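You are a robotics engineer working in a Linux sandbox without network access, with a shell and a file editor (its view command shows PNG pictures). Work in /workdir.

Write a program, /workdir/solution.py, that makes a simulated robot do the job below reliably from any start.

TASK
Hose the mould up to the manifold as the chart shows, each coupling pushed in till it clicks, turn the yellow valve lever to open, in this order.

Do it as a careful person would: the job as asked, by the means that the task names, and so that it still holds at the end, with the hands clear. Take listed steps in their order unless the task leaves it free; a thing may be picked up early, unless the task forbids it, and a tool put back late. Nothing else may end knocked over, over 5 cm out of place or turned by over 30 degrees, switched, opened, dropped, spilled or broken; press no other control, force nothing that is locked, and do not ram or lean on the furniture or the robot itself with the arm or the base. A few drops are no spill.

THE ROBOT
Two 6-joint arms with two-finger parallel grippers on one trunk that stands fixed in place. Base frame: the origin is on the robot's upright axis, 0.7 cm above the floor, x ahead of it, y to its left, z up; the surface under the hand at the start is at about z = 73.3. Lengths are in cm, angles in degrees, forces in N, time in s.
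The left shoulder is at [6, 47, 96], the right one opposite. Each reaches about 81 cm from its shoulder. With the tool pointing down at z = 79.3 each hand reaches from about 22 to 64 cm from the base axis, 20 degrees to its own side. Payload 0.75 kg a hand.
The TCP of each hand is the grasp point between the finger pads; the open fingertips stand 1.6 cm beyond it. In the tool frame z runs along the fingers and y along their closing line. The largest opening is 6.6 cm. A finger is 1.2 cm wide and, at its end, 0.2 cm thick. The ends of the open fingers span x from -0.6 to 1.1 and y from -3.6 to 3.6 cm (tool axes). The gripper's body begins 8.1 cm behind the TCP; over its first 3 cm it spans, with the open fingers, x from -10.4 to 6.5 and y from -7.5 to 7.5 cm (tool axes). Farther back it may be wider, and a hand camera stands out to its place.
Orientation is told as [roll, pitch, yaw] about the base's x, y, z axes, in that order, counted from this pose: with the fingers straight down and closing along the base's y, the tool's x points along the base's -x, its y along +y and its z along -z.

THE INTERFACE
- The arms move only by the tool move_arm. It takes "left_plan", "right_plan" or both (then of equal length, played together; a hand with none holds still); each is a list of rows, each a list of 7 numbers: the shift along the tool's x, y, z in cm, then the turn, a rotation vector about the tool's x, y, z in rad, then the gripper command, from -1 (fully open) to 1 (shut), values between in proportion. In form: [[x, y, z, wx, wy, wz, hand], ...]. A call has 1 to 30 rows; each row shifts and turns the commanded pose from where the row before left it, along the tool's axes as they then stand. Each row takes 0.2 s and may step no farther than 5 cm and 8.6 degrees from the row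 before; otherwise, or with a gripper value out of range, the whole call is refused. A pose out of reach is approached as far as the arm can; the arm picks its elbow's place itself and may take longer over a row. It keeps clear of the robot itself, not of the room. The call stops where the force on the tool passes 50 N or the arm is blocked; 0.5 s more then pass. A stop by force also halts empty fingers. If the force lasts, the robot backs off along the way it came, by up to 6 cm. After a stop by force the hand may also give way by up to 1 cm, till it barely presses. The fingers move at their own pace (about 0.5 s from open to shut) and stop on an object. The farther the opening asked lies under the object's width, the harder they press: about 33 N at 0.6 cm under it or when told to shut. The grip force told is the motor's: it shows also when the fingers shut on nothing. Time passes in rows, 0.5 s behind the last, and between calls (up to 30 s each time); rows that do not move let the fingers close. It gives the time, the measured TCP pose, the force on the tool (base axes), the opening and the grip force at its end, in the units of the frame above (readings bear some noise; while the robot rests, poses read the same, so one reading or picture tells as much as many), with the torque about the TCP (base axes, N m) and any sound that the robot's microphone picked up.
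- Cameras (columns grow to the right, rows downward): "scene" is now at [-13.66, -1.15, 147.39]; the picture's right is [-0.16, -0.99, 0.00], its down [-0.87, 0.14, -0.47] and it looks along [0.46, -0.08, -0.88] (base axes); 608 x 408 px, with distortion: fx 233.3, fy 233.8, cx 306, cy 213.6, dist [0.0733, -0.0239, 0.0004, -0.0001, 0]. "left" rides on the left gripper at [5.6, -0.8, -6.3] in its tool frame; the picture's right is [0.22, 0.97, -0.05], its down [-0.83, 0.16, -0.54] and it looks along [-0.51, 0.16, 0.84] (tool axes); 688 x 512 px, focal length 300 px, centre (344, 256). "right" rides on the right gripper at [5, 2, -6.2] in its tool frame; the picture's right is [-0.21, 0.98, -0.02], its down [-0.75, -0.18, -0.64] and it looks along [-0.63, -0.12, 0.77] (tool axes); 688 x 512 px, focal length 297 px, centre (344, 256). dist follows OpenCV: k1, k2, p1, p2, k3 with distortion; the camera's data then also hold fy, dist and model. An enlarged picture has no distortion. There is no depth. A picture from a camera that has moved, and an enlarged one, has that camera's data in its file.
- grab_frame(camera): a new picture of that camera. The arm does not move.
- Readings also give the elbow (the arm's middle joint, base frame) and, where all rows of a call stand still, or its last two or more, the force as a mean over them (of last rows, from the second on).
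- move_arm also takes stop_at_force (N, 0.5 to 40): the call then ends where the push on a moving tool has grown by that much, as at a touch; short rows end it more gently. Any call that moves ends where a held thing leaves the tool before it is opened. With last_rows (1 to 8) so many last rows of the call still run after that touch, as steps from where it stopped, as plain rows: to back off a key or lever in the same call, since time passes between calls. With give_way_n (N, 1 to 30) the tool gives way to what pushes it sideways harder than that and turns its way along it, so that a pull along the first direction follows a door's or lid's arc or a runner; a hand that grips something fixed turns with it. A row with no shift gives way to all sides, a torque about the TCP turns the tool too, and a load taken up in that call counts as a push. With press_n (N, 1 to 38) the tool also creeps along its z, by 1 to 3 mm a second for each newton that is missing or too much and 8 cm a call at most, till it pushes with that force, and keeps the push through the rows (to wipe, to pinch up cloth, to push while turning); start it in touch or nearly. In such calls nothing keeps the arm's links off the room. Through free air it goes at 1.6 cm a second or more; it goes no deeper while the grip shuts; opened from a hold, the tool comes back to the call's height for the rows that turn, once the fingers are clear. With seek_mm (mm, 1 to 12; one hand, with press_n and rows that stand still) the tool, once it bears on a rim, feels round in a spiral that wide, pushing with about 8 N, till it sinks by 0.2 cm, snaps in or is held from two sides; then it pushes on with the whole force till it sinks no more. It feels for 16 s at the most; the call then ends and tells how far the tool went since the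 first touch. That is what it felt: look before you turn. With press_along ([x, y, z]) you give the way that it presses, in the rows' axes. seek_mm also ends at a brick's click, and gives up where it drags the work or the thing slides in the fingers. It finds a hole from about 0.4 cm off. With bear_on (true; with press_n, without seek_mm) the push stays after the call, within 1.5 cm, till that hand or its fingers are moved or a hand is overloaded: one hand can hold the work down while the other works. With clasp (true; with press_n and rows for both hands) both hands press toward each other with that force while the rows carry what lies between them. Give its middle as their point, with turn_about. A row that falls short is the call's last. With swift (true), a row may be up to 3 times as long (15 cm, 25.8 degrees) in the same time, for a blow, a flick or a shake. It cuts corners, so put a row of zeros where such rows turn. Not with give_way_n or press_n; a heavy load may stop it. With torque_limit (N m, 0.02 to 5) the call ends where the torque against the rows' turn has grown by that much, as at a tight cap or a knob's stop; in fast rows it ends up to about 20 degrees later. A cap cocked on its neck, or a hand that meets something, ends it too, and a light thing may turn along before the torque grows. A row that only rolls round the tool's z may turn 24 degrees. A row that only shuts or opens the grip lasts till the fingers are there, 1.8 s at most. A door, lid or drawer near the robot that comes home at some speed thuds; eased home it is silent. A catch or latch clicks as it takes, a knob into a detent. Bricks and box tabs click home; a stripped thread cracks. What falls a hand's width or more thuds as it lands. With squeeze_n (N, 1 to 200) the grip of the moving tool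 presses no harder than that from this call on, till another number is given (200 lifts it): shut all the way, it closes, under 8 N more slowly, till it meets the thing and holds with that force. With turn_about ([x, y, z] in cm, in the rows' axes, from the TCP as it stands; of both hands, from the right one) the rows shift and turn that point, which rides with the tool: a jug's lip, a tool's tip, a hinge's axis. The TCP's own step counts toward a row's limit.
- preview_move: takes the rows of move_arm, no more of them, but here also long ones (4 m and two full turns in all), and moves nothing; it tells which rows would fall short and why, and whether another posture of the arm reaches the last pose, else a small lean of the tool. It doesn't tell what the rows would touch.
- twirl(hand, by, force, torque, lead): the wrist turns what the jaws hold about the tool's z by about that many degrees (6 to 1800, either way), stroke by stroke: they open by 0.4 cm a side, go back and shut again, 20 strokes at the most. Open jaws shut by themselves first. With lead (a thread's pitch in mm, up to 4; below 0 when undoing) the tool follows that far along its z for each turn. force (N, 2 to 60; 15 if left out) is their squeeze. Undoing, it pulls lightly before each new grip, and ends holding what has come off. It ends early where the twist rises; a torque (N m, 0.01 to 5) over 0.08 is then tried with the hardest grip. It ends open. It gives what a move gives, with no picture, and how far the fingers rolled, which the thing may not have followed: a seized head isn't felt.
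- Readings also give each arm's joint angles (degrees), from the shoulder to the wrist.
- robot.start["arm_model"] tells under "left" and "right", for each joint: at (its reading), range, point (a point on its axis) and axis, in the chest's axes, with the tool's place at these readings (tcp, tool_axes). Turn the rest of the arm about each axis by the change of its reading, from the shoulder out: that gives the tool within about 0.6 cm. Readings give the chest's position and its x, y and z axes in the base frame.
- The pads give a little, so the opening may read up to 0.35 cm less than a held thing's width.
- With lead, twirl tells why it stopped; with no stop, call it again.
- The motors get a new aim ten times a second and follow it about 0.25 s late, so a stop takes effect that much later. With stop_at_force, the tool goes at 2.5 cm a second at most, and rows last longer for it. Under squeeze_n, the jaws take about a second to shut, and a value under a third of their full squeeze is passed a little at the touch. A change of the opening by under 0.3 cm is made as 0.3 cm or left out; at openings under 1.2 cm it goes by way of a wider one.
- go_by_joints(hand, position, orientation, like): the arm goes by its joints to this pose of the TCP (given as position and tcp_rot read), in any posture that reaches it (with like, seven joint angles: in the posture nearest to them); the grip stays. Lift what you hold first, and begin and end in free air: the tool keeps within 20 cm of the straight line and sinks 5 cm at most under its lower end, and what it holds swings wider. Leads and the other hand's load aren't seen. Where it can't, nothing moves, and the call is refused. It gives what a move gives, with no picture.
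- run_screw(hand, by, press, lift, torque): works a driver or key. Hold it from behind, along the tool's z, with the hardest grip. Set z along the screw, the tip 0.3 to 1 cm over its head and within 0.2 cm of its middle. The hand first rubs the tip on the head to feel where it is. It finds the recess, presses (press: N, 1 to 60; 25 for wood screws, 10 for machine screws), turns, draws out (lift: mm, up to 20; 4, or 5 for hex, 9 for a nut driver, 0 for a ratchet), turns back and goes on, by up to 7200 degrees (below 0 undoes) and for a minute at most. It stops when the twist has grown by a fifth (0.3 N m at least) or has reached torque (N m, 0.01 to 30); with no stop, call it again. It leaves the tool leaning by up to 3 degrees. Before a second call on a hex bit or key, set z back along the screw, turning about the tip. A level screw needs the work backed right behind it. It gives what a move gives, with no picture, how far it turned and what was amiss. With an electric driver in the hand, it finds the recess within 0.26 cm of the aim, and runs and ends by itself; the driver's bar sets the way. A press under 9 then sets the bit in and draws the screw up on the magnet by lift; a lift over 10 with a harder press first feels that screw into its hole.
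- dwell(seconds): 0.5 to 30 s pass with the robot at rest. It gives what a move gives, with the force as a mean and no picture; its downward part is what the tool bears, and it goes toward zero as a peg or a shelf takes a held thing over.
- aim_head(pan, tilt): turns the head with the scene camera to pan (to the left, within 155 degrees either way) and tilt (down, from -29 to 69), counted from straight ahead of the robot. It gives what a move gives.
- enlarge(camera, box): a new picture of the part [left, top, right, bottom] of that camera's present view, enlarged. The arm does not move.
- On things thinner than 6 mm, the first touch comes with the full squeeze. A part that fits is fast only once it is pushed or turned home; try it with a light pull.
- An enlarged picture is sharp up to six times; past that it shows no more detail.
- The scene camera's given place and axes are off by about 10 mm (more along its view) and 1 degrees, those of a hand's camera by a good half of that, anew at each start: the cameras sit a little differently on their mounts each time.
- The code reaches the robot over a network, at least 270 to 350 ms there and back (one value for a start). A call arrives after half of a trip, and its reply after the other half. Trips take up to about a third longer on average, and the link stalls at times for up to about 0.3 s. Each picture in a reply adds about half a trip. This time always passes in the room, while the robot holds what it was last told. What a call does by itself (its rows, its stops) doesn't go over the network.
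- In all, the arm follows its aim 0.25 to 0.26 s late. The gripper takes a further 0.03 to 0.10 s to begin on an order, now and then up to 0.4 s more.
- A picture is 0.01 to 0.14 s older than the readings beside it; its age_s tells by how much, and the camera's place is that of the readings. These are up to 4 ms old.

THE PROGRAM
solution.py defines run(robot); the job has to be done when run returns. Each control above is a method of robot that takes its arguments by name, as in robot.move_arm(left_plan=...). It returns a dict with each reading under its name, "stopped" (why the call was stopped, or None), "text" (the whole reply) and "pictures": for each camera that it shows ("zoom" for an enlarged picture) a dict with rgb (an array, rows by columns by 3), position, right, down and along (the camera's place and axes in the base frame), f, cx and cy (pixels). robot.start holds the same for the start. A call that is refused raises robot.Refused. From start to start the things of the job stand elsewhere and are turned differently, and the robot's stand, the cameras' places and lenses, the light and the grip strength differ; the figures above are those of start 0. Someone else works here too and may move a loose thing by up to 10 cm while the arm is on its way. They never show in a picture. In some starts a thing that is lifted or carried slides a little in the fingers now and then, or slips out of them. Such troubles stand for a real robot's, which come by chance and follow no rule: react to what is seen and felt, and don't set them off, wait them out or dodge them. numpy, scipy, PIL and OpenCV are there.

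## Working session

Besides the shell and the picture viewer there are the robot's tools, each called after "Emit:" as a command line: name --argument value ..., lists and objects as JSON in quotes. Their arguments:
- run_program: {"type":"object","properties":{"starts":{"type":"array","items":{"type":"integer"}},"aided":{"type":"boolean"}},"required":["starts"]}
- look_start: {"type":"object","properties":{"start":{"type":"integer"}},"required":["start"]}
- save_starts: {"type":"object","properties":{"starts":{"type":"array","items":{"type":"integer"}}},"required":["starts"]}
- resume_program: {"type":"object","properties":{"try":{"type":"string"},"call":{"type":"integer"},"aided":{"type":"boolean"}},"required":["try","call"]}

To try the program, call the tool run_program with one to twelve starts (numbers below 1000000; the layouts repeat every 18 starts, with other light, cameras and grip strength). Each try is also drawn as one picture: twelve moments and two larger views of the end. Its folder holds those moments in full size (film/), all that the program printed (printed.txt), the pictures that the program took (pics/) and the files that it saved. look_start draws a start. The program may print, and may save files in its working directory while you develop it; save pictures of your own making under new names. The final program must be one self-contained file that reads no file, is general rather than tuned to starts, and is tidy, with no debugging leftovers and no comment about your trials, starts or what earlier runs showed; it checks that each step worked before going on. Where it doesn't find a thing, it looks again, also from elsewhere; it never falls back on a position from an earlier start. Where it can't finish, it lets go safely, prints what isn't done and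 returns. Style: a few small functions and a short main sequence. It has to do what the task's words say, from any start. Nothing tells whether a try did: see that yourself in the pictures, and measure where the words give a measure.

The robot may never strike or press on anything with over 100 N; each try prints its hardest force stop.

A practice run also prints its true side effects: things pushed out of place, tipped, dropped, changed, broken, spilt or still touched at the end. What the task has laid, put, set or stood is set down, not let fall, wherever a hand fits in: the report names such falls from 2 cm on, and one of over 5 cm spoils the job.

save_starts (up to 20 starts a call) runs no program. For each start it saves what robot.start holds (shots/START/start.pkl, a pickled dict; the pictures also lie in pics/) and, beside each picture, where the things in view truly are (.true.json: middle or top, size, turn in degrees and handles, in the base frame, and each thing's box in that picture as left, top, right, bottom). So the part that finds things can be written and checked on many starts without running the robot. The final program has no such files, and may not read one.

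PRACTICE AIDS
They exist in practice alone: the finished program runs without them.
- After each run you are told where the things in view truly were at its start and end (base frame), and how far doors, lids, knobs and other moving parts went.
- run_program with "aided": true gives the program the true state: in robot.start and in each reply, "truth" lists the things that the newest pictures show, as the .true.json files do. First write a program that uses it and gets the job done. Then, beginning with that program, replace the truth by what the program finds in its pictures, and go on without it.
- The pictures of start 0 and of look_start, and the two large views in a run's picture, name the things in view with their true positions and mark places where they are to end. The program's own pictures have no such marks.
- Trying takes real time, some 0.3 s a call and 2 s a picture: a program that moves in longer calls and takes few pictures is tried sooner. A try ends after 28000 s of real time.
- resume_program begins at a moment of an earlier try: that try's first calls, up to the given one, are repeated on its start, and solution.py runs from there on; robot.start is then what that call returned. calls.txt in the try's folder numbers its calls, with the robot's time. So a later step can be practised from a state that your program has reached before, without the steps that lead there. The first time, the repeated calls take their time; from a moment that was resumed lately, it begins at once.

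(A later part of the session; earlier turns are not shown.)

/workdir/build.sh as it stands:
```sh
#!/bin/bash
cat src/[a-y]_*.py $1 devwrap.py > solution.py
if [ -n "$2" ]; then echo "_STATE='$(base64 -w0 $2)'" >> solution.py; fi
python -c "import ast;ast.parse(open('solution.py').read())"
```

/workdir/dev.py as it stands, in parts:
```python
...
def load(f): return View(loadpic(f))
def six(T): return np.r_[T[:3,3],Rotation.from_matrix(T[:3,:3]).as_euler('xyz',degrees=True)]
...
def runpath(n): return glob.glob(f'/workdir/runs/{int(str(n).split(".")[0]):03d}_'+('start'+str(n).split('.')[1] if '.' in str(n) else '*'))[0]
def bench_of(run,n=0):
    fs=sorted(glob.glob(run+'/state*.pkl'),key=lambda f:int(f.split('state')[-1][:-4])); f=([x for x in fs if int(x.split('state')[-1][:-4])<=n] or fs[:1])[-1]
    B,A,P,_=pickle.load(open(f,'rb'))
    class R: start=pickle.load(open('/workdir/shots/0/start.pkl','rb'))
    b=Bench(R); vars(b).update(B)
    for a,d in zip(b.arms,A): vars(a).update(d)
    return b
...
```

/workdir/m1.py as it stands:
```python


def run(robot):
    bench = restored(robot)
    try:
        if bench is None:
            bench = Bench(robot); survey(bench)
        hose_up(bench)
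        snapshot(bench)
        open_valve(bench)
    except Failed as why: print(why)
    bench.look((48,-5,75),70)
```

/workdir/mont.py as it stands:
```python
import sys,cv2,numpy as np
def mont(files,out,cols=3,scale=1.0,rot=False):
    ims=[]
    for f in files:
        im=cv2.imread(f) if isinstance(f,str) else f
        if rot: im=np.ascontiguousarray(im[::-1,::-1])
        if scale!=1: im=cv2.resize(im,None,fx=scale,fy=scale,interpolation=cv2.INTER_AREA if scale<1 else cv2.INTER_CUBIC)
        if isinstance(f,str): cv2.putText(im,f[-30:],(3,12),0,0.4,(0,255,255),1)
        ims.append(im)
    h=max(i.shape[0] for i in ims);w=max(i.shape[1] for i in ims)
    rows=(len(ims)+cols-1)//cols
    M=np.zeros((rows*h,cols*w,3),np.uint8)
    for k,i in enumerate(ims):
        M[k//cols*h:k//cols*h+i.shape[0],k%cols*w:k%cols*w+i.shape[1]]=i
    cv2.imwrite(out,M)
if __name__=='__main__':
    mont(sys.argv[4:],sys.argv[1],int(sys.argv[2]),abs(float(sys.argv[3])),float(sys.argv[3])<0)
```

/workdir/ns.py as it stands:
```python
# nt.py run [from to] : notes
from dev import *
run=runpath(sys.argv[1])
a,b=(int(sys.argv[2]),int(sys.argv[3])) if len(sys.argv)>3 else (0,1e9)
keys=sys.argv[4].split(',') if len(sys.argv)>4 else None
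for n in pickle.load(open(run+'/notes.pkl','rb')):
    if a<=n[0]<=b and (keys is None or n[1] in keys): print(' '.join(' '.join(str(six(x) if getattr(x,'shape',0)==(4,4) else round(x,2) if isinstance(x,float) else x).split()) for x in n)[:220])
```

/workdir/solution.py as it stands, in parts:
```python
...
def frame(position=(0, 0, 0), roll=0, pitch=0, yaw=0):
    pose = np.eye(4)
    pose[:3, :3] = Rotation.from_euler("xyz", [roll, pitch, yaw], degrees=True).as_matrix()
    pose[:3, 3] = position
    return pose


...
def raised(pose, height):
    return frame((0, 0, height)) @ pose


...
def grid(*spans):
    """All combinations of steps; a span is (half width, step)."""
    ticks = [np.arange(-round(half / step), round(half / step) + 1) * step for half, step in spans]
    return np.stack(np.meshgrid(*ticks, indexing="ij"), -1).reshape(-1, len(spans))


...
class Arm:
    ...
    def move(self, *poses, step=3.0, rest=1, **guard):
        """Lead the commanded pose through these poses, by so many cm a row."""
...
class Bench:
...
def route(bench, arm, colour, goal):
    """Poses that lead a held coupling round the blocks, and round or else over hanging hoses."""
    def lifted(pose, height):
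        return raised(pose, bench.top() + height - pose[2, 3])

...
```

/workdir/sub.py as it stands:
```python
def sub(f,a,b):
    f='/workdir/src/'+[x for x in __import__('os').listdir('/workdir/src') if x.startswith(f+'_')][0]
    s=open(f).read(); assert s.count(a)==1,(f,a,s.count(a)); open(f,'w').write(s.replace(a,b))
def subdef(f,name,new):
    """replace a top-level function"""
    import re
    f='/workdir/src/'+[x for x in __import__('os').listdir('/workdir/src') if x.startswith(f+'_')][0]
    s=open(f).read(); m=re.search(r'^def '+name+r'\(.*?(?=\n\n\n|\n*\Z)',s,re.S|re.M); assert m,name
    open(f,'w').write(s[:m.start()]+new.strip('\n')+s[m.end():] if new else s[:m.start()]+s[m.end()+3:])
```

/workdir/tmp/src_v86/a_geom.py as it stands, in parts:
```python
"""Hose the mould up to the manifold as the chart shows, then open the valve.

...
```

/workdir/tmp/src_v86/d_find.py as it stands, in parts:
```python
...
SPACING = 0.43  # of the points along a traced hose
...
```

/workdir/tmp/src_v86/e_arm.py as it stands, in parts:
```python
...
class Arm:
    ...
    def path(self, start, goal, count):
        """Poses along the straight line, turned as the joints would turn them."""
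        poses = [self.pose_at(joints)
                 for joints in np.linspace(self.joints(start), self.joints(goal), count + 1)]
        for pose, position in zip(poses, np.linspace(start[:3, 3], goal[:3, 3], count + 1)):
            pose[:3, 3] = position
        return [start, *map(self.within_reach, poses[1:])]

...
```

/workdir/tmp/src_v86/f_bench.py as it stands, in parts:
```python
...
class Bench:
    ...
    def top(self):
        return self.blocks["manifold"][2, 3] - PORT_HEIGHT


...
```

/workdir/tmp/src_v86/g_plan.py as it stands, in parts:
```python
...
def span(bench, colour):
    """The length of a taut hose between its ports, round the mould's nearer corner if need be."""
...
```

```bash
cd /workdir && python ns.py 87 263 300 route,PLAN,STOP,hose,ends; python ns.py 88 263 300 route,PLAN,STOP,hose,ends; cat > t90.py <<'E'
from dev import *
run=runpath('88')
L=pickle.load(open(run+'/log.pkl','rb'))
for l in L[:3]:
    if l[1]=='pic':
        for t in l[3]['truth']:
            if 'hose' in t['name']: print({k:(v if k!='box' else 0) for k,v in t.items()})
E
python t90.py; ls runs/088_start346 runs/088_start346/film runs/089_start346/pics | tail -40
```

```text
266 hose blue 65
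266 hose black 56
266 hose red 85
267 ends red [ 29.62 -5.17 74.37 0.07 4.23 -34.07] ([48.2, 4.8, 79.6], 5.0, 91) ([29.6, -5.3, 74.9], -36.0, 90)
267 PLAN red 4 right 1.0 [-0.4 0. -0.85 0. 10. 0. ] (False, np.False_, False, np.float64(31.991352469543997))
276 route [29.43 -5.6 85.85] [ 37.47 -19.14 85.85] [ 45.5 -32.69 85.85] 46.6
266 hose blue 60
266 hose black 56
266 hose red 103
267 ends red [ 33.12 0.03 74.48 0.16 5.38 -20.52] ([48.2, 4.8, 79.6], 5.0, 91) ([33.1, 0.0, 74.9], -21.0, 90)
267 PLAN red 4 right 1.0 [-0.4 0. -0.85 0. 10. 0. ] (False, np.False_, False, np.float64(36.09130025094578))
276 route [32.95 -0.31 85.85] [ 39.22 -16.5 85.85] [ 45.5 -32.69 85.85] 46.6
277 STOP ['stopped in row 26 (right hand): the arm was blocked; the commanded pose is now the measured one']
278 route [ 42.11 -26.05 85.85] [ 37.77 -10.07 85.85] [33.43 -0.08 85.85] 11.16
288 hose blue 59
288 hose black 56
288 hose red 102
289 ends red [ 33.55 -0.14 74.5 -0.02 5.05 -12.52] ([48.2, 4.8, 79.6], 5.0, 91) ([33.5, -0.1, 74.9], -13.0, 90)
289 PLAN red 4 right 1.0 [-0.4 0. -0.85 0. 10. 0. ] (False, np.False_, False, np.float64(35.84408555512232))
298 route [33.32 -0.42 85.85] [ 39.41 -16.55 85.85] [ 45.5 -32.69 85.85] 46.6
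299 STOP ['stopped in row 26 (right hand): the arm was blocked; the commanded pose is now the measured one']
300 route [ 41.98 -26.23 85.85] [ 34.92 -13.22 85.85] [33.86 -0.21 85.85] 11.16
{'name': 'black hose', 'centre': [38.3, -26.7, 78.2], 'corners': [[46.6, -27.4, 79.6], [45.3, -21.9, 79.6], [32.6, -25.6, 76.5], [33.5, -30.5, 77.6]], 'top_z': 79.6}
{'name': 'red hose', 'centre': [31.6, 8.7, 76.4], 'corners': [[45.8, 4.6, 79.5], [27.7, 14.5, 75.3], [22.9, 6.2, 74.4], [30.9, 0.9, 74.9]], 'top_z': 79.5}
{'name': 'blue hose', 'centre': [37.8, -11.4, 80.8], 'corners': [[46.2, -1.9, 79.5], [46.2, -1.9, 79.5], [31.4, -13.3, 82.0], [36.5, -17.8, 78.7]], 'top_z': 84.2}
{'name': 'black hose', 'centre': [38.3, -26.7, 78.2], 'corners': [[46.6, -27.4, 79.6], [45.3, -21.9, 79.6], [32.6, -25.6, 76.5], [33.5, -30.5, 77.6]], 'top_z': 79.6}
{'name': 'red hose', 'centre': [31.6, 8.7, 76.4], 'corners': [[45.8, 4.6, 79.5], [27.7, 14.5, 75.3], [22.9, 6.2, 74.4], [30.9, 0.9, 74.9]], 'top_z': 79.5}
{'name': 'blue hose', 'centre': [37.8, -11.4, 80.8], 'corners': [[46.2, -1.9, 79.5], [46.2, -1.9, 79.5], [31.4, -13.3, 82.0], [36.5, -17.8, 78.7]], 'top_z': 84.2}
{'name': 'black hose', 'centre': [38.3, -26.7, 78.2], 'corners': [[46.6, -27.4, 79.6], [45.3, -21.9, 79.6], [32.6, -25.6, 76.5], [33.5, -30.5, 77.6]], 'top_z': 79.6}
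{'name': 'red hose', 'centre': [31.6, 8.7, 76.4], 'corners': [[45.8, 4.6, 79.5], [27.7, 14.5, 75.3], [22.9, 6.2, 74.4], [30.9, 0.9, 74.9]], 'top_z': 79.5}
{'name': 'blue hose', 'centre': [37.8, -11.4, 80.8], 'corners': [[46.2, -1.9, 79.5], [46.2, -1.9, 79.5], [31.4, -13.3, 82.0], [36.5, -17.8, 78.7]], 'top_z': 84.2}
runs/088_start346:
calls.txt
film
film.png
log.pkl
notes.pkl
notes.txt
pics
printed.txt
solution.py
state263.pkl
state285.pkl
state307.pkl

runs/088_start346/film:
00_0s.png
01_27s.png
02_68s.png
03_97s.png
04_129s.png
05_164s.png
06_226s.png
07_284s.png
08_354s.png
09_440s.png
10_613s.png
11_716s.png

runs/089_start346/pics:
396_zoom.json
396_zoom.png
```

```bash
cd /workdir && cat > t91.py <<'E'
from dev import *
import collections
out=collections.defaultdict(list)
for run in sorted(glob.glob('/workdir/runs/0[5-8]*')):
    if not os.path.exists(run+'/log.pkl'): continue
    L=pickle.load(open(run+'/log.pkl','rb'))
    lay=int(run.split('start')[1])%18
    P=[l for l in L if l[1]=='pic' and l[0]=='scene' and l[3].get('truth')]
    if not P: continue
    T=P[-1][3]['truth']
    cs=[t['centre'][2] for t in T if 'coupling' in t['name']]
    if len(cs)<6 or max(cs)-min(cs)>1: continue
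    out[lay].append([round(t['top_z']-cs[0]+5.5,1) for t in sorted((t for t in T if 'hose' in t['name']),key=lambda t:t['name'])])
for k in sorted(out): print(k, np.max([o for o in out[k] if len(o)==3],0), len(out[k]))
# routes
for run in sorted(glob.glob('/workdir/runs/0[78]*')):
    if not os.path.exists(run+'/notes.pkl'): continue
    N=pickle.load(open(run+'/notes.pkl','rb'))
    try: top=bench_of(run).top()
    except Exception: continue
    R=[(round(n[2][2]-top,1),int(n[5])) for n in N if n[1]=='route' and len(n)>5 and n[5]>=40]
    if R: print(run[14:],int(run.split('start')[1])%18,[(float(a),b) for a,b in R])
E
python t91.py
```

```text
0 [ 5.5 14.4  6.3] 10
1 [5.5 5.5 5.6] 9
2 [5.5 5.5 5.6] 9
3 [5.5 5.6 5.9] 13
4 [ 5.6 12.9  9.5] 12
5 [5.5 5.5 6.2] 10
6 [5.5 5.5 5.5] 1
7 [6.3 5.5 6.5] 9
9 [6.  5.5 5.9] 6
10 [5.8 5.5 5.5] 2
11 [5.5 5.5 5.5] 2
12 [5.5 8.2 5.7] 18
13 [11.8 18.8  8. ] 13
14 [5.5 5.5 5.7] 17
15 [5.5 5.5 5.5] 2
16 [5.7 5.5 5.7] 15
17 [5.5 5.5 5.6] 14
078_start323 17 [(11.5, 46)]
078_start324 0 [(11.6, 46)]
078_start325 1 [(9.3, 40), (11.5, 46), (11.5, 46)]
078_start326 2 [(11.4, 46), (11.4, 46), (11.4, 46), (11.4, 46), (11.4, 46), (11.4, 46), (11.4, 46), (11.4, 46), (9.2, 40), (9.2, 40)]
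078_start327 3 [(11.5, 46)]
078_start328 4 [(11.4, 46), (11.5, 46)]
078_start329 5 [(11.5, 46)]
078_start331 7 [(11.6, 46)]
078_start337 13 [(11.6, 46), (11.6, 46), (11.6, 46)]
078_start338 14 [(11.6, 46), (11.6, 46), (11.5, 46)]
078_start340 16 [(11.6, 46), (9.4, 45)]
078_start341 17 [(11.5, 46)]
079_start326 2 [(11.5, 46), (9.3, 40)]
082_start164 2 [(11.4, 46), (9.2, 40)]
082_start400 4 [(11.4, 46), (11.4, 46)]
082_start401 5 [(11.5, 46)]
082_start403 7 [(11.5, 46)]
082_start408 12 [(11.5, 46), (9.3, 40)]
082_start409 13 [(11.5, 54)]
082_start410 14 [(11.6, 46), (11.6, 46), (11.5, 46), (11.5, 46)]
082_start412 16 [(11.6, 46), (11.6, 46)]
082_start413 17 [(11.6, 46)]
082_start417 3 [(11.5, 46)]
082_start426 12 [(11.5, 46)]
082_start431 17 [(9.4, 40)]
083_start409 13 [(14.5, 55), (11.6, 51)]
083_start450 0 [(11.4, 46)]
083_start451 1 [(11.6, 46)]
083_start452 2 [(11.5, 46), (9.3, 40)]
083_start453 3 [(11.5, 46)]
083_start455 5 [(11.5, 46)]
083_start457 7 [(11.6, 46)]
083_start459 9 [(11.5, 46)]
083_start462 12 [(11.5, 46), (11.5, 46)]
083_start464 14 [(9.3, 40), (11.5, 46), (11.5, 46)]
083_start466 16 [(11.5, 46), (11.5, 46)]
083_start467 17 [(9.3, 40)]
085_start174 12 [(11.5, 46), (9.2, 40)]
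085_start462 12 [(9.4, 40), (9.3, 40)]
085_start471 3 [(11.6, 46)]
085_start480 12 [(9.3, 40), (11.4, 46)]
085_start484 16 [(11.5, 46)]
085_start498 12 [(11.5, 46)]
085_start516 12 [(11.4, 46), (9.3, 40)]
085_start534 12 [(11.5, 46), (9.3, 40)]
087_start346 4 [(11.6, 46), (11.5, 46)]
088_start346 4 [(11.5, 46), (11.5, 46)]
```

```bash
cd /workdir && cat > tmp/ed.py <<'E'
from sub import sub
sub('g','''        low = places[0, 2] < bench.top() + 8
''','''        low, arch = places[0, 2] < bench.top() + 8, places[1, 2] - places[0, 2]
''')
sub('g','''        return (norm(places[1] - midway[:3, 3]) * (1 if low else 3)
                + crossing * (200 if low else 40))
''','''        detour = norm(places[1] - raised(midway, arch)[:3, 3])
        return detour + 200 * crossing if low else 3 * detour + (40 - arch) * crossing
''')
sub('g','''    routes = [(lifted(start, z), lifted(frame(aside) @ midway, z), lifted(goal, max(z, 9.3)))
              for z in (3.5, 6.5, 9.3, 11.5, 14.5) for aside in grid((18, 3), (18, 3), (0, 1))]
''','''    heights = [(z, z) for z in (3.5, 6.5, 9.3, 11.5, 14.5)] + [(11.5, bench.over_loops)]
    routes = [(lifted(start, z), lifted(frame(aside) @ midway, peak), lifted(goal, max(z, 9.3)))
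              for z, peak in heights for aside in grid((18, 3), (18, 3), (0, 1))]
''')
sub('h','''    arm.move(*route(bench, arm, colour, goal), goal, step=2, rest=2)
''','''    try:
        arm.move(*route(bench, arm, colour, goal), goal, step=2, rest=2)
    except Stopped:
        bench.over_loops = 24
        raise
''')
sub('f','''        self.head, self.head_fix''','''        self.over_loops = 18.5  # how high to pass over hung hoses, which may stand up
        self.head, self.head_fix''')
E
PYTHONPATH=. python tmp/ed.py && ./build.sh m1.py runs/087_start346/state263.pkl && grep -n "over_loops" solution.py
```

```text
707:        self.over_loops = 18.5  # how high to pass over hung hoses, which may stand up
1091:    heights = [(z, z) for z in (3.5, 6.5, 9.3, 11.5, 14.5)] + [(11.5, bench.over_loops)]
1290:        bench.over_loops = 24
```

Emit:
resume_program --try "086_start346" --call 332 --aided true

```text
start 346: the program ran to its end; ended at 755 s after 77 calls; force stops 0; side effects: none; picture: runs/090_start346/film.png
truly, at the start (base frame, cm): black hose middle [31.3, 11.1, 74.6]; black coupling middle [42.6, 17.0, 74.9], turned -88.0 degrees; black coupling middle [40.1, 2.0, 74.9], turned -110.0 degrees; red hose middle [30.7, -18.4, 74.5]; red coupling middle [41.3, -5.2, 74.9], turned -73.0 degrees; red coupling middle [42.2, -25.7, 74.9], turned -67.0 degrees; blue hose middle [27.8, -25.3, 74.8]; blue coupling middle [40.3, -20.1, 74.9], turned -97.0 degrees; blue coupling middle [35.9, -35.5, 74.9], turned -108.0 degrees; yellow valve lever middle [52.6, 3.2, 84.0], turned to 0.0 degrees (shut 0.0, open 90.0)
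truly, at the end (base frame, cm): black hose middle [38.3, -26.7, 78.1]; black coupling middle [47.6, -21.4, 79.6], turned -77.0 degrees; black coupling middle [48.9, -26.8, 79.6], turned -76.0 degrees; red hose middle [42.4, -14.7, 80.8]; red coupling middle [48.2, 4.7, 79.6], turned -83.0 degrees; red coupling middle [50.2, -32.3, 79.6], turned -77.0 degrees; blue hose middle [41.8, -14.4, 79.8]; blue coupling middle [46.3, -15.9, 79.5], turned 106.0 degrees; blue coupling middle [48.6, -1.6, 79.6], turned -84.0 degrees; yellow valve lever middle [57.4, -0.9, 84.0], turned to 90.0 degrees (shut 0.0, open 90.0); red tape gun middle [35.1, 76.1, 76.9], turned 9.0 degrees
truly, parts that move: yellow valve lever turns from 0 (shut) to 90 (open) degrees: 0 at the start, 0 to 90 on the way, 90 at the end
```

```bash
cd /workdir && python su.py 90; python ns.py 90 263 400 route,STOP; cp -r src tmp/src_v87; ./build.sh m1.py
```

```text
090_start346 @263 4 r1.0 t10 F24 | @299 lever [89, -1]
276 route [33.08 -0.12 85.85] [ 39.29 -16.4 92.85] [ 45.5 -32.69 85.85] 39.6
```

View /workdir/runs/090_start346/film.png

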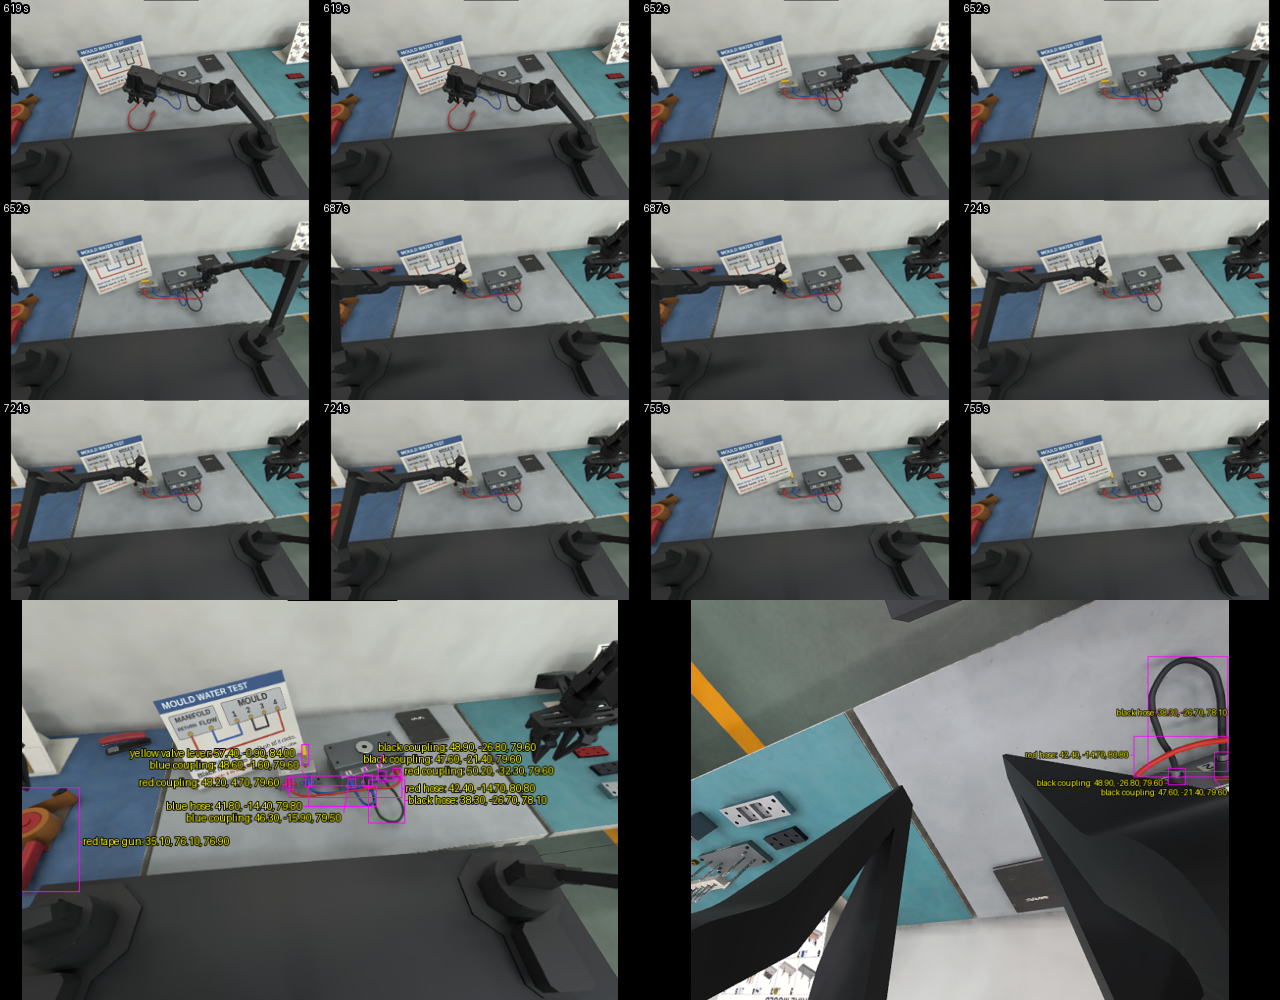

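```bash
cd /workdir && ls runs/090_start346/pics | tail -2; cp $(ls runs/090_start346/pics/*.png | tail -1) tmp/m.png
```

```text
460_zoom.json
460_zoom.png
```

View /workdir/tmp/m.png

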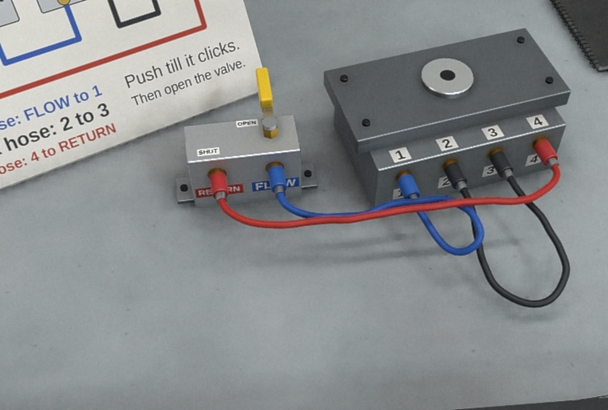

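Emit:
run_program --starts '[544,562,540,553,571,541,542,543,552,554,556,557]' --aided true

```text
start 544: the program ran to its end; ended at 711 s after 369 calls; force stops 0; side effects: none; picture: runs/091_start544/film.png
truly, at the start (base frame, cm): black hose middle [31.3, 11.1, 74.6]; black coupling middle [42.6, 17.0, 74.9], turned -88.0 degrees; black coupling middle [40.1, 2.1, 74.9], turned -108.0 degrees; red hose middle [30.8, -18.3, 74.5]; red coupling middle [41.4, -5.0, 74.9], turned -71.0 degrees; red coupling middle [42.2, -25.7, 74.9], turned -67.0 degrees; blue hose middle [27.8, -25.2, 74.8]; blue coupling middle [40.3, -20.1, 74.9], turned -98.0 degrees; blue coupling middle [35.9, -35.5, 74.9], turned -110.0 degrees; yellow valve lever middle [52.6, 3.2, 84.0], turned to 0.0 degrees (shut 0.0, open 90.0); steel mould middle [56.8, -22.1, 79.3], turned -77.0 degrees
truly, at the end (base frame, cm): black hose middle [38.4, -26.6, 77.7]; black coupling middle [47.6, -21.4, 79.6], turned -78.0 degrees; black coupling middle [48.9, -26.8, 79.6], turned -76.0 degrees; red hose middle [42.3, -14.5, 80.1]; red coupling middle [48.2, 4.7, 79.6], turned -83.0 degrees; red coupling middle [50.2, -32.3, 79.6], turned -77.0 degrees; blue hose middle [37.3, -10.6, 79.6]; blue coupling middle [46.3, -15.9, 79.6], turned 105.0 degrees; blue coupling middle [48.6, -1.6, 79.6], turned -84.0 degrees; yellow valve lever middle [57.4, -0.9, 84.0], turned to 90.0 degrees (shut 0.0, open 90.0); red tape gun middle [35.1, 76.1, 76.9], turned 9.0 degrees
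truly, parts that move: yellow valve lever turns from 0 (shut) to 90 (open) degrees: 0 at the start, 0 to 90 on the way, 90 at the end

start 562: the program ran to its end; ended at 583 s after 328 calls; force stops 0; side effects: none; picture: runs/091_start562/film.png
truly, at the start (base frame, cm): black hose middle [31.3, 11.1, 74.6]; black coupling middle [42.6, 17.0, 74.9], turned -88.0 degrees; black coupling middle [40.1, 2.0, 74.9], turned -110.0 degrees; red hose middle [30.7, -18.4, 74.5]; red coupling middle [41.3, -5.1, 74.9], turned -71.0 degrees; red coupling middle [42.2, -25.7, 74.9], turned -67.0 degrees; blue hose middle [27.8, -25.3, 74.8]; blue coupling middle [40.3, -20.1, 74.9], turned -98.0 degrees; blue coupling middle [35.9, -35.5, 74.9], turned -108.0 degrees; yellow valve lever middle [52.6, 3.2, 84.0], turned to 0.0 degrees (shut 0.0, open 90.0); steel mould middle [56.8, -22.1, 79.3], turned -77.0 degrees
truly, at the end (base frame, cm): black hose middle [38.3, -26.6, 77.8]; black coupling middle [47.6, -21.4, 79.6], turned -78.0 degrees; black coupling middle [48.9, -26.9, 79.6], turned -76.0 degrees; red hose middle [42.3, -14.5, 80.0]; red coupling middle [48.2, 4.7, 79.6], turned -84.0 degrees; red coupling middle [50.2, -32.2, 79.7], turned -78.0 degrees; blue hose middle [37.1, -10.0, 78.9]; blue coupling middle [46.3, -15.9, 79.6], turned 104.0 degrees; blue coupling middle [48.7, -1.6, 79.6], turned -85.0 degrees; yellow valve lever middle [57.4, -0.9, 84.0], turned to 90.0 degrees (shut 0.0, open 90.0); red tape gun middle [35.1, 76.1, 76.9], turned 9.0 degrees
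truly, parts that move: yellow valve lever turns from 0 (shut) to 90 (open) degrees: 0 at the start, 0 to 90 on the way, 90 at the end

start 540: the program ran to its end; ended at 730 s after 398 calls; force stops 0; side effects: none; picture: runs/091_start540/film.png
truly, at the start (base frame, cm): black hose middle [27.0, 6.2, 73.8]; black coupling middle [27.6, 19.1, 74.2], turned -30.0 degrees; black coupling middle [40.2, 8.0, 74.2], turned -58.0 degrees; red hose middle [38.7, -10.9, 73.8]; red coupling middle [49.1, -1.0, 74.2], turned -100.0 degrees; red coupling middle [51.1, -21.8, 74.2], turned -90.0 degrees; blue hose middle [31.8, -35.4, 73.8]; blue coupling middle [41.2, -28.0, 74.2], turned -94.0 degrees; blue coupling middle [43.6, -43.6, 74.2], turned -99.0 degrees; yellow valve lever middle [54.1, 10.2, 83.3], turned to 0.0 degrees (shut 0.0, open 90.0); steel mould middle [63.0, -14.8, 78.6], turned -66.0 degrees
truly, at the end (base frame, cm): black hose middle [45.6, -22.7, 77.0]; black coupling middle [53.8, -15.8, 78.9], turned -66.0 degrees; black coupling middle [56.1, -21.0, 78.8], turned -65.0 degrees; red hose middle [48.6, -8.6, 79.4]; red coupling middle [49.6, 11.6, 78.9], turned -82.0 degrees; red coupling middle [58.4, -26.0, 78.9], turned -67.0 degrees; blue hose middle [40.8, -4.7, 77.5]; blue coupling middle [51.5, -10.7, 78.9], turned 114.0 degrees; blue coupling middle [50.2, 5.3, 78.8], turned 95.0 degrees; yellow valve lever middle [59.0, 6.1, 83.3], turned to 90.0 degrees (shut 0.0, open 90.0)
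truly, parts that move: yellow valve lever turns from 0 (shut) to 90 (open) degrees: 0 at the start, 0 to 90 on the way, 90 at the end

start 553: the program ran to its end; ended at 886 s after 477 calls; force stops 0; side effects: none; picture: runs/091_start553/film.png
truly, at the start (base frame, cm): black hose middle [30.4, 10.6, 74.3]; black coupling middle [40.0, 17.3, 74.7], turned -78.0 degrees; black coupling middle [41.3, 7.6, 74.7], turned -81.0 degrees; red hose middle [25.6, -14.2, 74.3]; red coupling middle [37.5, -6.9, 74.7], turned -114.0 degrees; red coupling middle [35.8, -26.7, 74.7], turned -99.0 degrees; blue hose middle [25.1, -39.5, 74.3]; blue coupling middle [38.6, -36.4, 74.7], turned -102.0 degrees; blue coupling middle [32.4, -45.8, 74.7], turned -82.0 degrees; yellow valve lever middle [50.2, -0.1, 83.7], turned to 0.0 degrees (shut 0.0, open 90.0); steel mould middle [51.8, -23.7, 79.1], turned -63.0 degrees
truly, at the end (base frame, cm): black hose middle [34.8, -32.3, 77.8]; black coupling middle [42.7, -25.2, 79.3], turned -64.0 degrees; black coupling middle [45.2, -30.2, 79.3], turned -63.0 degrees; red hose middle [40.6, -17.6, 80.1]; red coupling middle [45.9, 1.9, 79.4], turned -89.0 degrees; red coupling middle [47.7, -35.1, 79.4], turned -65.0 degrees; blue hose middle [33.1, -13.3, 79.6]; blue coupling middle [40.1, -20.2, 79.3], turned 117.0 degrees; blue coupling middle [45.8, -4.5, 79.4], turned -90.0 degrees; yellow valve lever middle [54.6, -4.6, 83.7], turned to 90.0 degrees (shut 0.0, open 90.0); red tape gun middle [39.5, 74.1, 76.7], turned 4.0 degrees
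truly, parts that move: yellow valve lever turns from 0 (shut) to 90 (open) degrees: 0 at the start, 0 to 90 on the way, 90 at the end
Port FLOW: the coupling did not click in port FLOW.

start 571: the program ran to its end; ended at 703 s after 389 calls; force stops 0; side effects: none; picture: runs/091_start571/film.png
truly, at the start (base frame, cm): black hose middle [30.4, 10.6, 74.3]; black coupling middle [40.0, 17.3, 74.7], turned -77.0 degrees; black coupling middle [41.3, 7.6, 74.7], turned -82.0 degrees; red hose middle [25.5, -14.4, 74.3]; red coupling middle [37.4, -7.1, 74.7], turned -113.0 degrees; red coupling middle [35.8, -26.7, 74.7], turned -98.0 degrees; blue hose middle [25.1, -39.6, 74.3]; blue coupling middle [38.6, -36.4, 74.7], turned -102.0 degrees; blue coupling middle [32.3, -45.8, 74.7], turned -81.0 degrees; yellow valve lever middle [50.2, -0.1, 83.7], turned to 0.0 degrees (shut 0.0, open 90.0); steel mould middle [51.8, -23.7, 79.1], turned -63.0 degrees
truly, at the end (base frame, cm): black hose middle [34.8, -32.3, 77.9]; black coupling middle [42.7, -25.2, 79.4], turned -64.0 degrees; black coupling middle [45.2, -30.2, 79.3], turned -62.0 degrees; red hose middle [40.6, -17.6, 80.1]; red coupling middle [45.9, 1.9, 79.4], turned -89.0 degrees; red coupling middle [47.7, -35.1, 79.4], turned -65.0 degrees; blue hose middle [33.0, -13.6, 79.5]; blue coupling middle [40.1, -20.2, 79.3], turned 116.0 degrees; blue coupling middle [45.7, -4.5, 79.4], turned -89.0 degrees; yellow valve lever middle [54.6, -4.6, 83.7], turned to 90.0 degrees (shut 0.0, open 90.0); red tape gun middle [39.5, 74.1, 76.7], turned 4.0 degrees
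truly, parts that move: yellow valve lever turns from 0 (shut) to 90 (open) degrees: 0 at the start, 0 to 90 on the way, 90 at the end

start 541: the program ran to its end; ended at 772 s after 408 calls; force stops 0; side effects: none; picture: runs/091_start541/film.png
truly, at the start (base frame, cm): black hose middle [37.2, 20.5, 73.8]; black coupling middle [48.3, 25.4, 74.1], turned -88.0 degrees; black coupling middle [46.9, 16.0, 74.1], turned -84.0 degrees; red hose middle [32.3, -0.3, 73.7]; red coupling middle [44.7, 10.3, 74.1], turned -101.0 degrees; red coupling middle [39.9, -17.9, 74.1], turned -126.0 degrees; blue hose middle [35.3, -17.1, 74.0]; blue coupling middle [43.3, -23.8, 74.1], turned -176.0 degrees; blue coupling middle [33.7, -30.7, 74.1], turned -163.0 degrees; yellow valve lever middle [55.3, 10.6, 83.2], turned to 0.0 degrees (shut 0.0, open 90.0); steel mould middle [60.8, -14.6, 78.5], turned -90.0 degrees
truly, at the end (base frame, cm): black hose middle [41.7, -14.8, 76.8]; black coupling middle [51.9, -11.8, 78.8], turned -91.0 degrees; black coupling middle [51.9, -17.5, 78.8], turned -89.0 degrees; red hose middle [43.4, -5.5, 78.3]; red coupling middle [51.0, 12.3, 78.8], turned -87.0 degrees; red coupling middle [52.0, -23.0, 78.8], turned -90.0 degrees; blue hose middle [41.0, -0.5, 76.8]; blue coupling middle [51.2, 6.0, 78.8], turned -88.0 degrees; blue coupling middle [51.9, -6.3, 78.8], turned -89.0 degrees; yellow valve lever middle [60.0, 6.3, 83.2], turned to 90.0 degrees (shut 0.0, open 90.0)
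truly, parts that move: yellow valve lever turns from 0 (shut) to 90 (open) degrees: 0 at the start, 0 to 90 on the way, 90 at the end

start 542: the program ran to its end; ended at 576 s after 326 calls; force stops 0; side effects: none; picture: runs/091_start542/film.png
truly, at the start (base frame, cm): black hose middle [36.5, 12.3, 75.1]; black coupling middle [43.1, 22.7, 75.4], turned -58.0 degrees; black coupling middle [48.3, 11.4, 75.4], turned -67.0 degrees; red hose middle [25.0, -6.8, 75.0]; red coupling middle [39.3, 5.3, 75.4], turned -79.0 degrees; red coupling middle [31.5, -22.8, 75.4], turned -115.0 degrees; blue hose middle [32.4, -47.2, 75.1]; blue coupling middle [35.8, -35.2, 75.4], turned -53.0 degrees; blue coupling middle [45.2, -45.1, 75.4], turned -48.0 degrees; yellow valve lever middle [53.0, 0.2, 84.5], turned to 0.0 degrees (shut 0.0, open 90.0); steel mould middle [59.0, -26.0, 79.8], turned -99.0 degrees
truly, at the end (base frame, cm): black hose middle [40.2, -23.2, 78.3]; black coupling middle [50.8, -21.8, 80.1], turned -100.0 degrees; black coupling middle [49.9, -27.4, 80.1], turned -99.0 degrees; red hose middle [40.6, -14.7, 79.5]; red coupling middle [48.8, 2.3, 80.1], turned -92.0 degrees; red coupling middle [48.9, -32.9, 80.1], turned -100.0 degrees; blue hose middle [39.6, -10.3, 77.8]; blue coupling middle [48.4, -4.0, 80.1], turned -93.0 degrees; blue coupling middle [51.6, -16.3, 80.1], turned -99.0 degrees; yellow valve lever middle [57.2, -4.5, 84.5], turned to 89.2 degrees (shut 0.0, open 90.0); red tape gun middle [45.2, 74.7, 77.4], turned 2.0 degrees
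truly, parts that move: yellow valve lever turns from 0 (shut) to 90 (open) degrees: 0 at the start, 0 to 89.2 on the way, 89.2 at the end

start 543: the program ran to its end; ended at 732 s after 392 calls; force stops 0; side effects: none; picture: runs/091_start543/film.png
truly, at the start (base frame, cm): black hose middle [28.7, 33.8, 73.7]; black coupling middle [36.6, 26.3, 74.1], turned -156.0 degrees; black coupling middle [31.9, 23.7, 74.1], turned -140.0 degrees; red hose middle [25.5, -1.5, 73.7]; red coupling middle [33.8, 7.4, 74.1], turned -103.0 degrees; red coupling middle [38.5, -4.8, 74.1], turned -50.0 degrees; blue hose middle [26.9, -23.5, 73.7]; blue coupling middle [35.8, -23.3, 74.1], turned -129.0 degrees; blue coupling middle [38.3, -28.5, 74.1], turned -91.0 degrees; yellow valve lever middle [51.6, 15.5, 83.2], turned to 0.0 degrees (shut 0.0, open 90.0); steel mould middle [57.0, -9.2, 78.5], turned -79.0 degrees
truly, at the end (base frame, cm): black hose middle [38.6, -13.4, 76.6]; black coupling middle [47.8, -8.2, 78.8], turned -79.0 degrees; black coupling middle [48.9, -13.7, 78.8], turned -78.0 degrees; red hose middle [42.1, -1.1, 78.9]; red coupling middle [47.5, 17.8, 78.8], turned -94.0 degrees; red coupling middle [50.1, -19.2, 78.8], turned -79.0 degrees; blue hose middle [36.5, 4.2, 76.7]; blue coupling middle [46.8, 11.5, 78.7], turned -96.0 degrees; blue coupling middle [46.7, -2.7, 78.8], turned -78.0 degrees; yellow valve lever middle [55.6, 10.5, 83.2], turned to 90.0 degrees (shut 0.0, open 90.0)
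truly, parts that move: yellow valve lever turns from 0 (shut) to 90 (open) degrees: 0 at the start, 0 to 90 on the way, 90 at the end

start 552: the program ran to its end; ended at 1182 s after 630 calls; force stops 0; side effects: none; picture: runs/091_start552/film.png
truly, at the start (base frame, cm): black hose middle [42.1, 17.7, 75.4]; black coupling middle [50.8, 20.6, 75.8], turned -102.0 degrees; black coupling middle [53.5, 17.4, 75.8], turned -72.0 degrees; red hose middle [27.3, -9.8, 75.4]; red coupling middle [39.2, 2.9, 75.8], turned -82.0 degrees; red coupling middle [37.5, -22.5, 75.8], turned -96.0 degrees; blue hose middle [31.6, -22.9, 75.7]; blue coupling middle [41.6, -15.9, 75.8], turned -88.0 degrees; blue coupling middle [42.8, -26.4, 75.8], turned -74.0 degrees; yellow valve lever middle [54.0, 3.2, 84.8], turned to 0.0 degrees (shut 0.0, open 90.0); steel mould middle [56.9, -23.5, 80.2], turned -115.0 degrees
truly, at the end (base frame, cm): black hose middle [39.6, -15.8, 78.4]; black coupling middle [50.1, -17.3, 80.4], turned -116.0 degrees; black coupling middle [47.7, -22.4, 80.4], turned -114.0 degrees; red hose middle [38.8, -9.0, 79.1]; red coupling middle [50.0, 5.6, 80.4], turned -97.0 degrees; red coupling middle [45.4, -27.5, 80.5], turned -115.0 degrees; blue hose middle [44.2, -8.5, 82.4]; blue coupling middle [52.4, -12.2, 80.4], turned -115.0 degrees; blue coupling middle [49.2, -0.8, 80.5], turned -95.0 degrees; yellow valve lever middle [57.9, -1.8, 84.8], turned to 90.0 degrees (shut 0.0, open 90.0)
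truly, parts that move: yellow valve lever turns from 0 (shut) to 90 (open) degrees: 0 at the start, 0 to 90 on the way, 90 at the end
Port 1: the coupling does not go into port 1.
Port 1: the right arm was stopped.
Port 1: the coupling does not go into port 1.
Port 1: the coupling did not click in port 1.

start 554: the program ran to its end; ended at 664 s after 371 calls; force stops 0; side effects: none; picture: runs/091_start554/film.png
truly, at the start (base frame, cm): black hose middle [24.4, 26.7, 74.4]; black coupling middle [37.5, 24.9, 74.7], turned -115.0 degrees; black coupling middle [27.9, 16.5, 74.7], turned -125.0 degrees; red hose middle [29.8, 0.3, 74.3]; red coupling middle [38.8, 15.6, 74.7], turned -60.0 degrees; red coupling middle [41.4, -6.0, 74.7], turned -57.0 degrees; blue hose middle [28.0, -35.3, 74.4]; blue coupling middle [38.7, -34.7, 74.7], turned -129.0 degrees; blue coupling middle [36.6, -44.7, 74.7], turned -108.0 degrees; yellow valve lever middle [49.3, 8.0, 83.8], turned to 0.0 degrees (shut 0.0, open 90.0); steel mould middle [55.0, -17.0, 79.1], turned -103.0 degrees
truly, at the end (base frame, cm): black hose middle [36.4, -12.9, 77.4]; black coupling middle [47.0, -12.3, 79.4], turned -104.0 degrees; black coupling middle [45.7, -17.8, 79.4], turned -103.0 degrees; red hose middle [35.7, -5.7, 78.4]; red coupling middle [45.1, 10.1, 79.4], turned -91.0 degrees; red coupling middle [44.5, -23.2, 79.4], turned -104.0 degrees; blue hose middle [36.2, -1.7, 76.9]; blue coupling middle [44.9, 3.7, 79.4], turned -92.0 degrees; blue coupling middle [48.3, -6.9, 79.4], turned -102.0 degrees; yellow valve lever middle [53.7, 3.4, 83.8], turned to 90.0 degrees (shut 0.0, open 90.0)
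truly, parts that move: yellow valve lever turns from 0 (shut) to 90 (open) degrees: 0 at the start, 0 to 90 on the way, 90 at the end

start 556: the program ran to its end; ended at 700 s after 376 calls; force stops 0; side effects: none; picture: runs/091_start556/film.png
truly, at the start (base frame, cm): black hose middle [27.7, 9.9, 75.0]; black coupling middle [38.1, 16.2, 75.3], turned -79.0 degrees; black coupling middle [37.6, 7.2, 75.3], turned -72.0 degrees; red hose middle [31.1, -14.2, 74.9]; red coupling middle [39.3, -0.7, 75.3], turned -75.0 degrees; red coupling middle [44.9, -22.0, 75.3], turned -75.0 degrees; blue hose middle [31.3, -39.3, 75.0]; blue coupling middle [35.9, -27.6, 75.3], turned -53.0 degrees; blue coupling middle [40.7, -35.4, 75.3], turned -23.0 degrees; yellow valve lever middle [49.9, 4.7, 84.4], turned to 0.0 degrees (shut 0.0, open 90.0); steel mould middle [58.3, -20.1, 79.7], turned -105.0 degrees
truly, at the end (base frame, cm): black hose middle [39.9, -15.0, 78.2]; black coupling middle [50.5, -15.0, 80.0], turned -106.0 degrees; black coupling middle [49.0, -20.5, 80.0], turned -104.0 degrees; red hose middle [36.9, -9.3, 78.5]; red coupling middle [45.3, 6.2, 80.0], turned -85.0 degrees; red coupling middle [47.6, -25.9, 80.0], turned -105.0 degrees; blue hose middle [38.8, -6.2, 77.5]; blue coupling middle [45.9, -0.2, 80.0], turned -85.0 degrees; blue coupling middle [51.9, -9.7, 80.0], turned -103.0 degrees; yellow valve lever middle [54.8, 0.6, 84.4], turned to 90.0 degrees (shut 0.0, open 90.0); red tape gun middle [31.5, 77.3, 77.3], turned 10.0 degrees
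truly, parts that move: yellow valve lever turns from 0 (shut) to 90 (open) degrees: 0 at the start, 0 to 90 on the way, 90 at the end

start 557: the program ran to its end; ended at 688 s after 385 calls; force stops 0; side effects: none; picture: runs/091_start557/film.png
truly, at the start (base frame, cm): black hose middle [24.8, 21.0, 75.0]; black coupling middle [36.1, 21.2, 75.3], turned -111.0 degrees; black coupling middle [33.5, 17.4, 75.3], turned -80.0 degrees; red hose middle [34.0, -13.9, 74.9]; red coupling middle [39.5, 2.6, 75.3], turned -55.0 degrees; red coupling middle [47.8, -19.2, 75.3], turned -56.0 degrees; blue hose middle [33.1, -40.1, 75.0]; blue coupling middle [41.1, -32.3, 75.3], turned -77.0 degrees; blue coupling middle [44.4, -38.5, 75.3], turned -51.0 degrees; yellow valve lever middle [50.5, 8.9, 84.4], turned to 0.0 degrees (shut 0.0, open 90.0); steel mould middle [61.3, -13.1, 79.7], turned -118.0 degrees
truly, at the end (base frame, cm): black hose middle [44.3, -5.0, 77.4]; black coupling middle [54.8, -6.5, 80.0], turned -118.0 degrees; black coupling middle [52.1, -11.5, 80.0], turned -117.0 degrees; red hose middle [37.8, -1.2, 77.5]; red coupling middle [46.4, 11.2, 80.0], turned -96.0 degrees; red coupling middle [49.5, -16.5, 80.0], turned -117.0 degrees; blue hose middle [42.1, 0.6, 77.9]; blue coupling middle [45.7, 4.9, 80.0], turned -96.0 degrees; blue coupling middle [57.3, -1.7, 80.0], turned -115.0 degrees; yellow valve lever middle [54.5, 4.0, 84.4], turned to 90.0 degrees (shut 0.0, open 90.0)
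truly, parts that move: yellow valve lever turns from 0 (shut) to 90 (open) degrees: 0 at the start, 0 to 90 on the way, 90 at the end
```

```bash
cd /workdir && python su.py 91.552 91.553; cat > t92.py <<'E'
from dev import *
seen={}
for run in sorted(glob.glob('/workdir/runs/0[4-9]*'))[::-1]:
    lay=int(run.split('start')[1])%18
    if lay in seen or not glob.glob(run+'/state*.pkl'): continue
    try:
        b=bench_of(run)
        N=pickle.load(open(run+'/notes.pkl','rb'))
        n=[x[3] for x in N if x[1]=='hose' and x[2]=='red']
        seen[lay]=(run[14:],six(b.blocks['manifold'])[[0,1,5]].round(0),six(b.blocks['mould'])[[0,1,5]].round(0),round(span(b,'red'),1),round(span(b,'blue'),1),n[:2],b.chart['red'])
    except Exception as e: pass
for k in sorted(seen): print(k,*seen[k])
print(SPACING)
E
python t92.py; cat runs/086_start348/printed.txt runs/086_start350/printed.txt runs/086_start352/printed.txt runs/086_start353/printed.txt; rm -f tmp/m.png; python - <<'E'
import cv2,glob,numpy as np
ims=[]
for r in ['086_start348','086_start350','086_start352','086_start353']:
    im=cv2.imread(f'/workdir/runs/{r}/film.png')[600:1000,20:620]; ims.append(im)
cv2.imwrite('/workdir/tmp/m.png',np.vstack([np.hstack(ims[:2]),np.hstack(ims[2:])]))
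E
```

```text
091_start552 @47 shift black l t28 | @67 3 r1.0 t16 F20 | @100 shift black l t28 | @120 2 r1.0 t16 F20 | @153 RET l1.0 t16 F20 | @186 FLO r0.7 t22 F16 | @218 TUG blue l t22 op0.65 | @232 1 r0.7 t10 dn4 [0.2 0.4 0.5] op1.78 h31 runs21/7 FAIL does not go into port 1 | @321 1 r1.0 t16 h16 runs7/0 STOP FAIL he right arm was stopped | @370 TUG blue r t22 op0.61 | @384 1 r1.0 t16 runs14/0 FAIL does not go into port 1 | @451 1 r1.0 t16 F72 STOP FAIL did not click in port 1 | @504 ? F16 | @523 TUG red r t-2 op0.59 | @540 4 r1.0 t16 F20 | @575 lever [89, 0]
091_start553 @41 shift black l t28 | @63 3 r1.0 t16 F28 | @101 2 r1.0 t16 F28 | @136 RET r0.8 t16 F28 | @171 FLO r0.4 t4 F20 FAIL d not click in port FLOW | @219 FLO r0.4 t4 F20 | @262 TUG blue r t10 op0.63 | @276 TUG blue l t22 op0.67 | @290 1 r1.0 t10 F28 | @326 TUG red l t28 op0.67 | @340 TUG red l t28 op0.63 | @354 TUG red l t28 op0.59 | @368 shift red l t-2 | @388 4 r1.0 t16 F24 | @424 lever [89, 0]
0 091_start540 [51.  9.  6.] [ 56. -17.  25.] 39.5 16.9 [109, 110] ['RETURN', '4']
1 091_start541 [53.  9.  2.] [ 53. -15.   0.] 35.3 12.1 [102, 107] ['RETURN', '4']
2 091_start542 [50. -1. -4.] [ 51. -25.  -9.] 35.1 12.5 [78, 77] ['RETURN', '4']
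3 091_start543 [48. 14. -6.] [ 49. -11.  12.] 37.9 15.0 [76, 75] ['RETURN', '4']
4 091_start562 [50.  1.  4.] [ 50. -24.  13.] 37.5 14.9 [104, 104] ['RETURN', '4']
5 083_start455 [44.  6.  1.] [ 57. -16.  35.] 38.2 15.9 [86, 85] ['RETURN', '4']
6 076_start132 [48.  9.  0.] [ 59. -19.  72.] 48.3 26.2 [] ['RETURN', '4']
7 083_start457 [49. -1.  2.] [ 59. -25.  39.] 39.8 17.5 [91, 91] ['RETURN', '4']
8 051_start44 [49. 11.  6.] [ 55.  -7. -55.] 22.7 15.3 [108, 107] ['RETURN', '4']
9 083_start459 [52. -0. -7.] [ 57. -25.  10.] 37.5 14.6 [88, 90] ['RETURN', '4']
10 076_start136 [48.  5.  2.] [ 60. -22.  50.] 44.1 22.2 [] ['RETURN', '4']
11 074_start137 [51. 10. -0.] [ 54. -19.  43.] 44.8 22.8 [] ['RETURN', '4']
12 091_start552 [51.  2. -7.] [ 50. -20. -25.] 32.5 11.2 [107, 107] ['RETURN', '4']
13 091_start571 [47. -1. -2.] [ 45. -27.  26.] 39.7 17.8 [76, 76] ['RETURN', '4']
14 091_start554 [47.  6. -2.] [ 48. -16. -14.] 32.8 10.6 [105, 105] ['RETURN', '4']
15 076_start141 [50. 14. -4.] [ 57. -16.  58.] 48.0 25.9 [] ['RETURN', '4']
16 091_start556 [47.  3.  5.] [ 51. -18. -15.] 31.1 10.4 [110, 110] ['RETURN', '4']
17 091_start557 [47.  8. -5.] [ 54.  -9. -27.] 26.9 13.1 [101, 101] ['RETURN', '4']
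0.43
Port 4: the red hose is too short for the way the mould stands.
Stopped: the valve has to stay shut while a port is empty. Not done: port 4, the valve.
Port 1: no hand can get at it.
Port 2: the coupling did not click in port 2.
Port 2: the coupling did not click in port 2.
Port 4: the coupling did not click in port 4.
Stopped: the valve has to stay shut while a port is empty. Not done: port 1, the valve.
Port 4: the red hose is too short for the way the mould stands.
Stopped: the valve has to stay shut while a port is empty. Not done: port 4, the valve.
Port 4: the red hose is too short for the way the mould stands.
Stopped: the valve has to stay shut while a port is empty. Not done: port 4, the valve.
```

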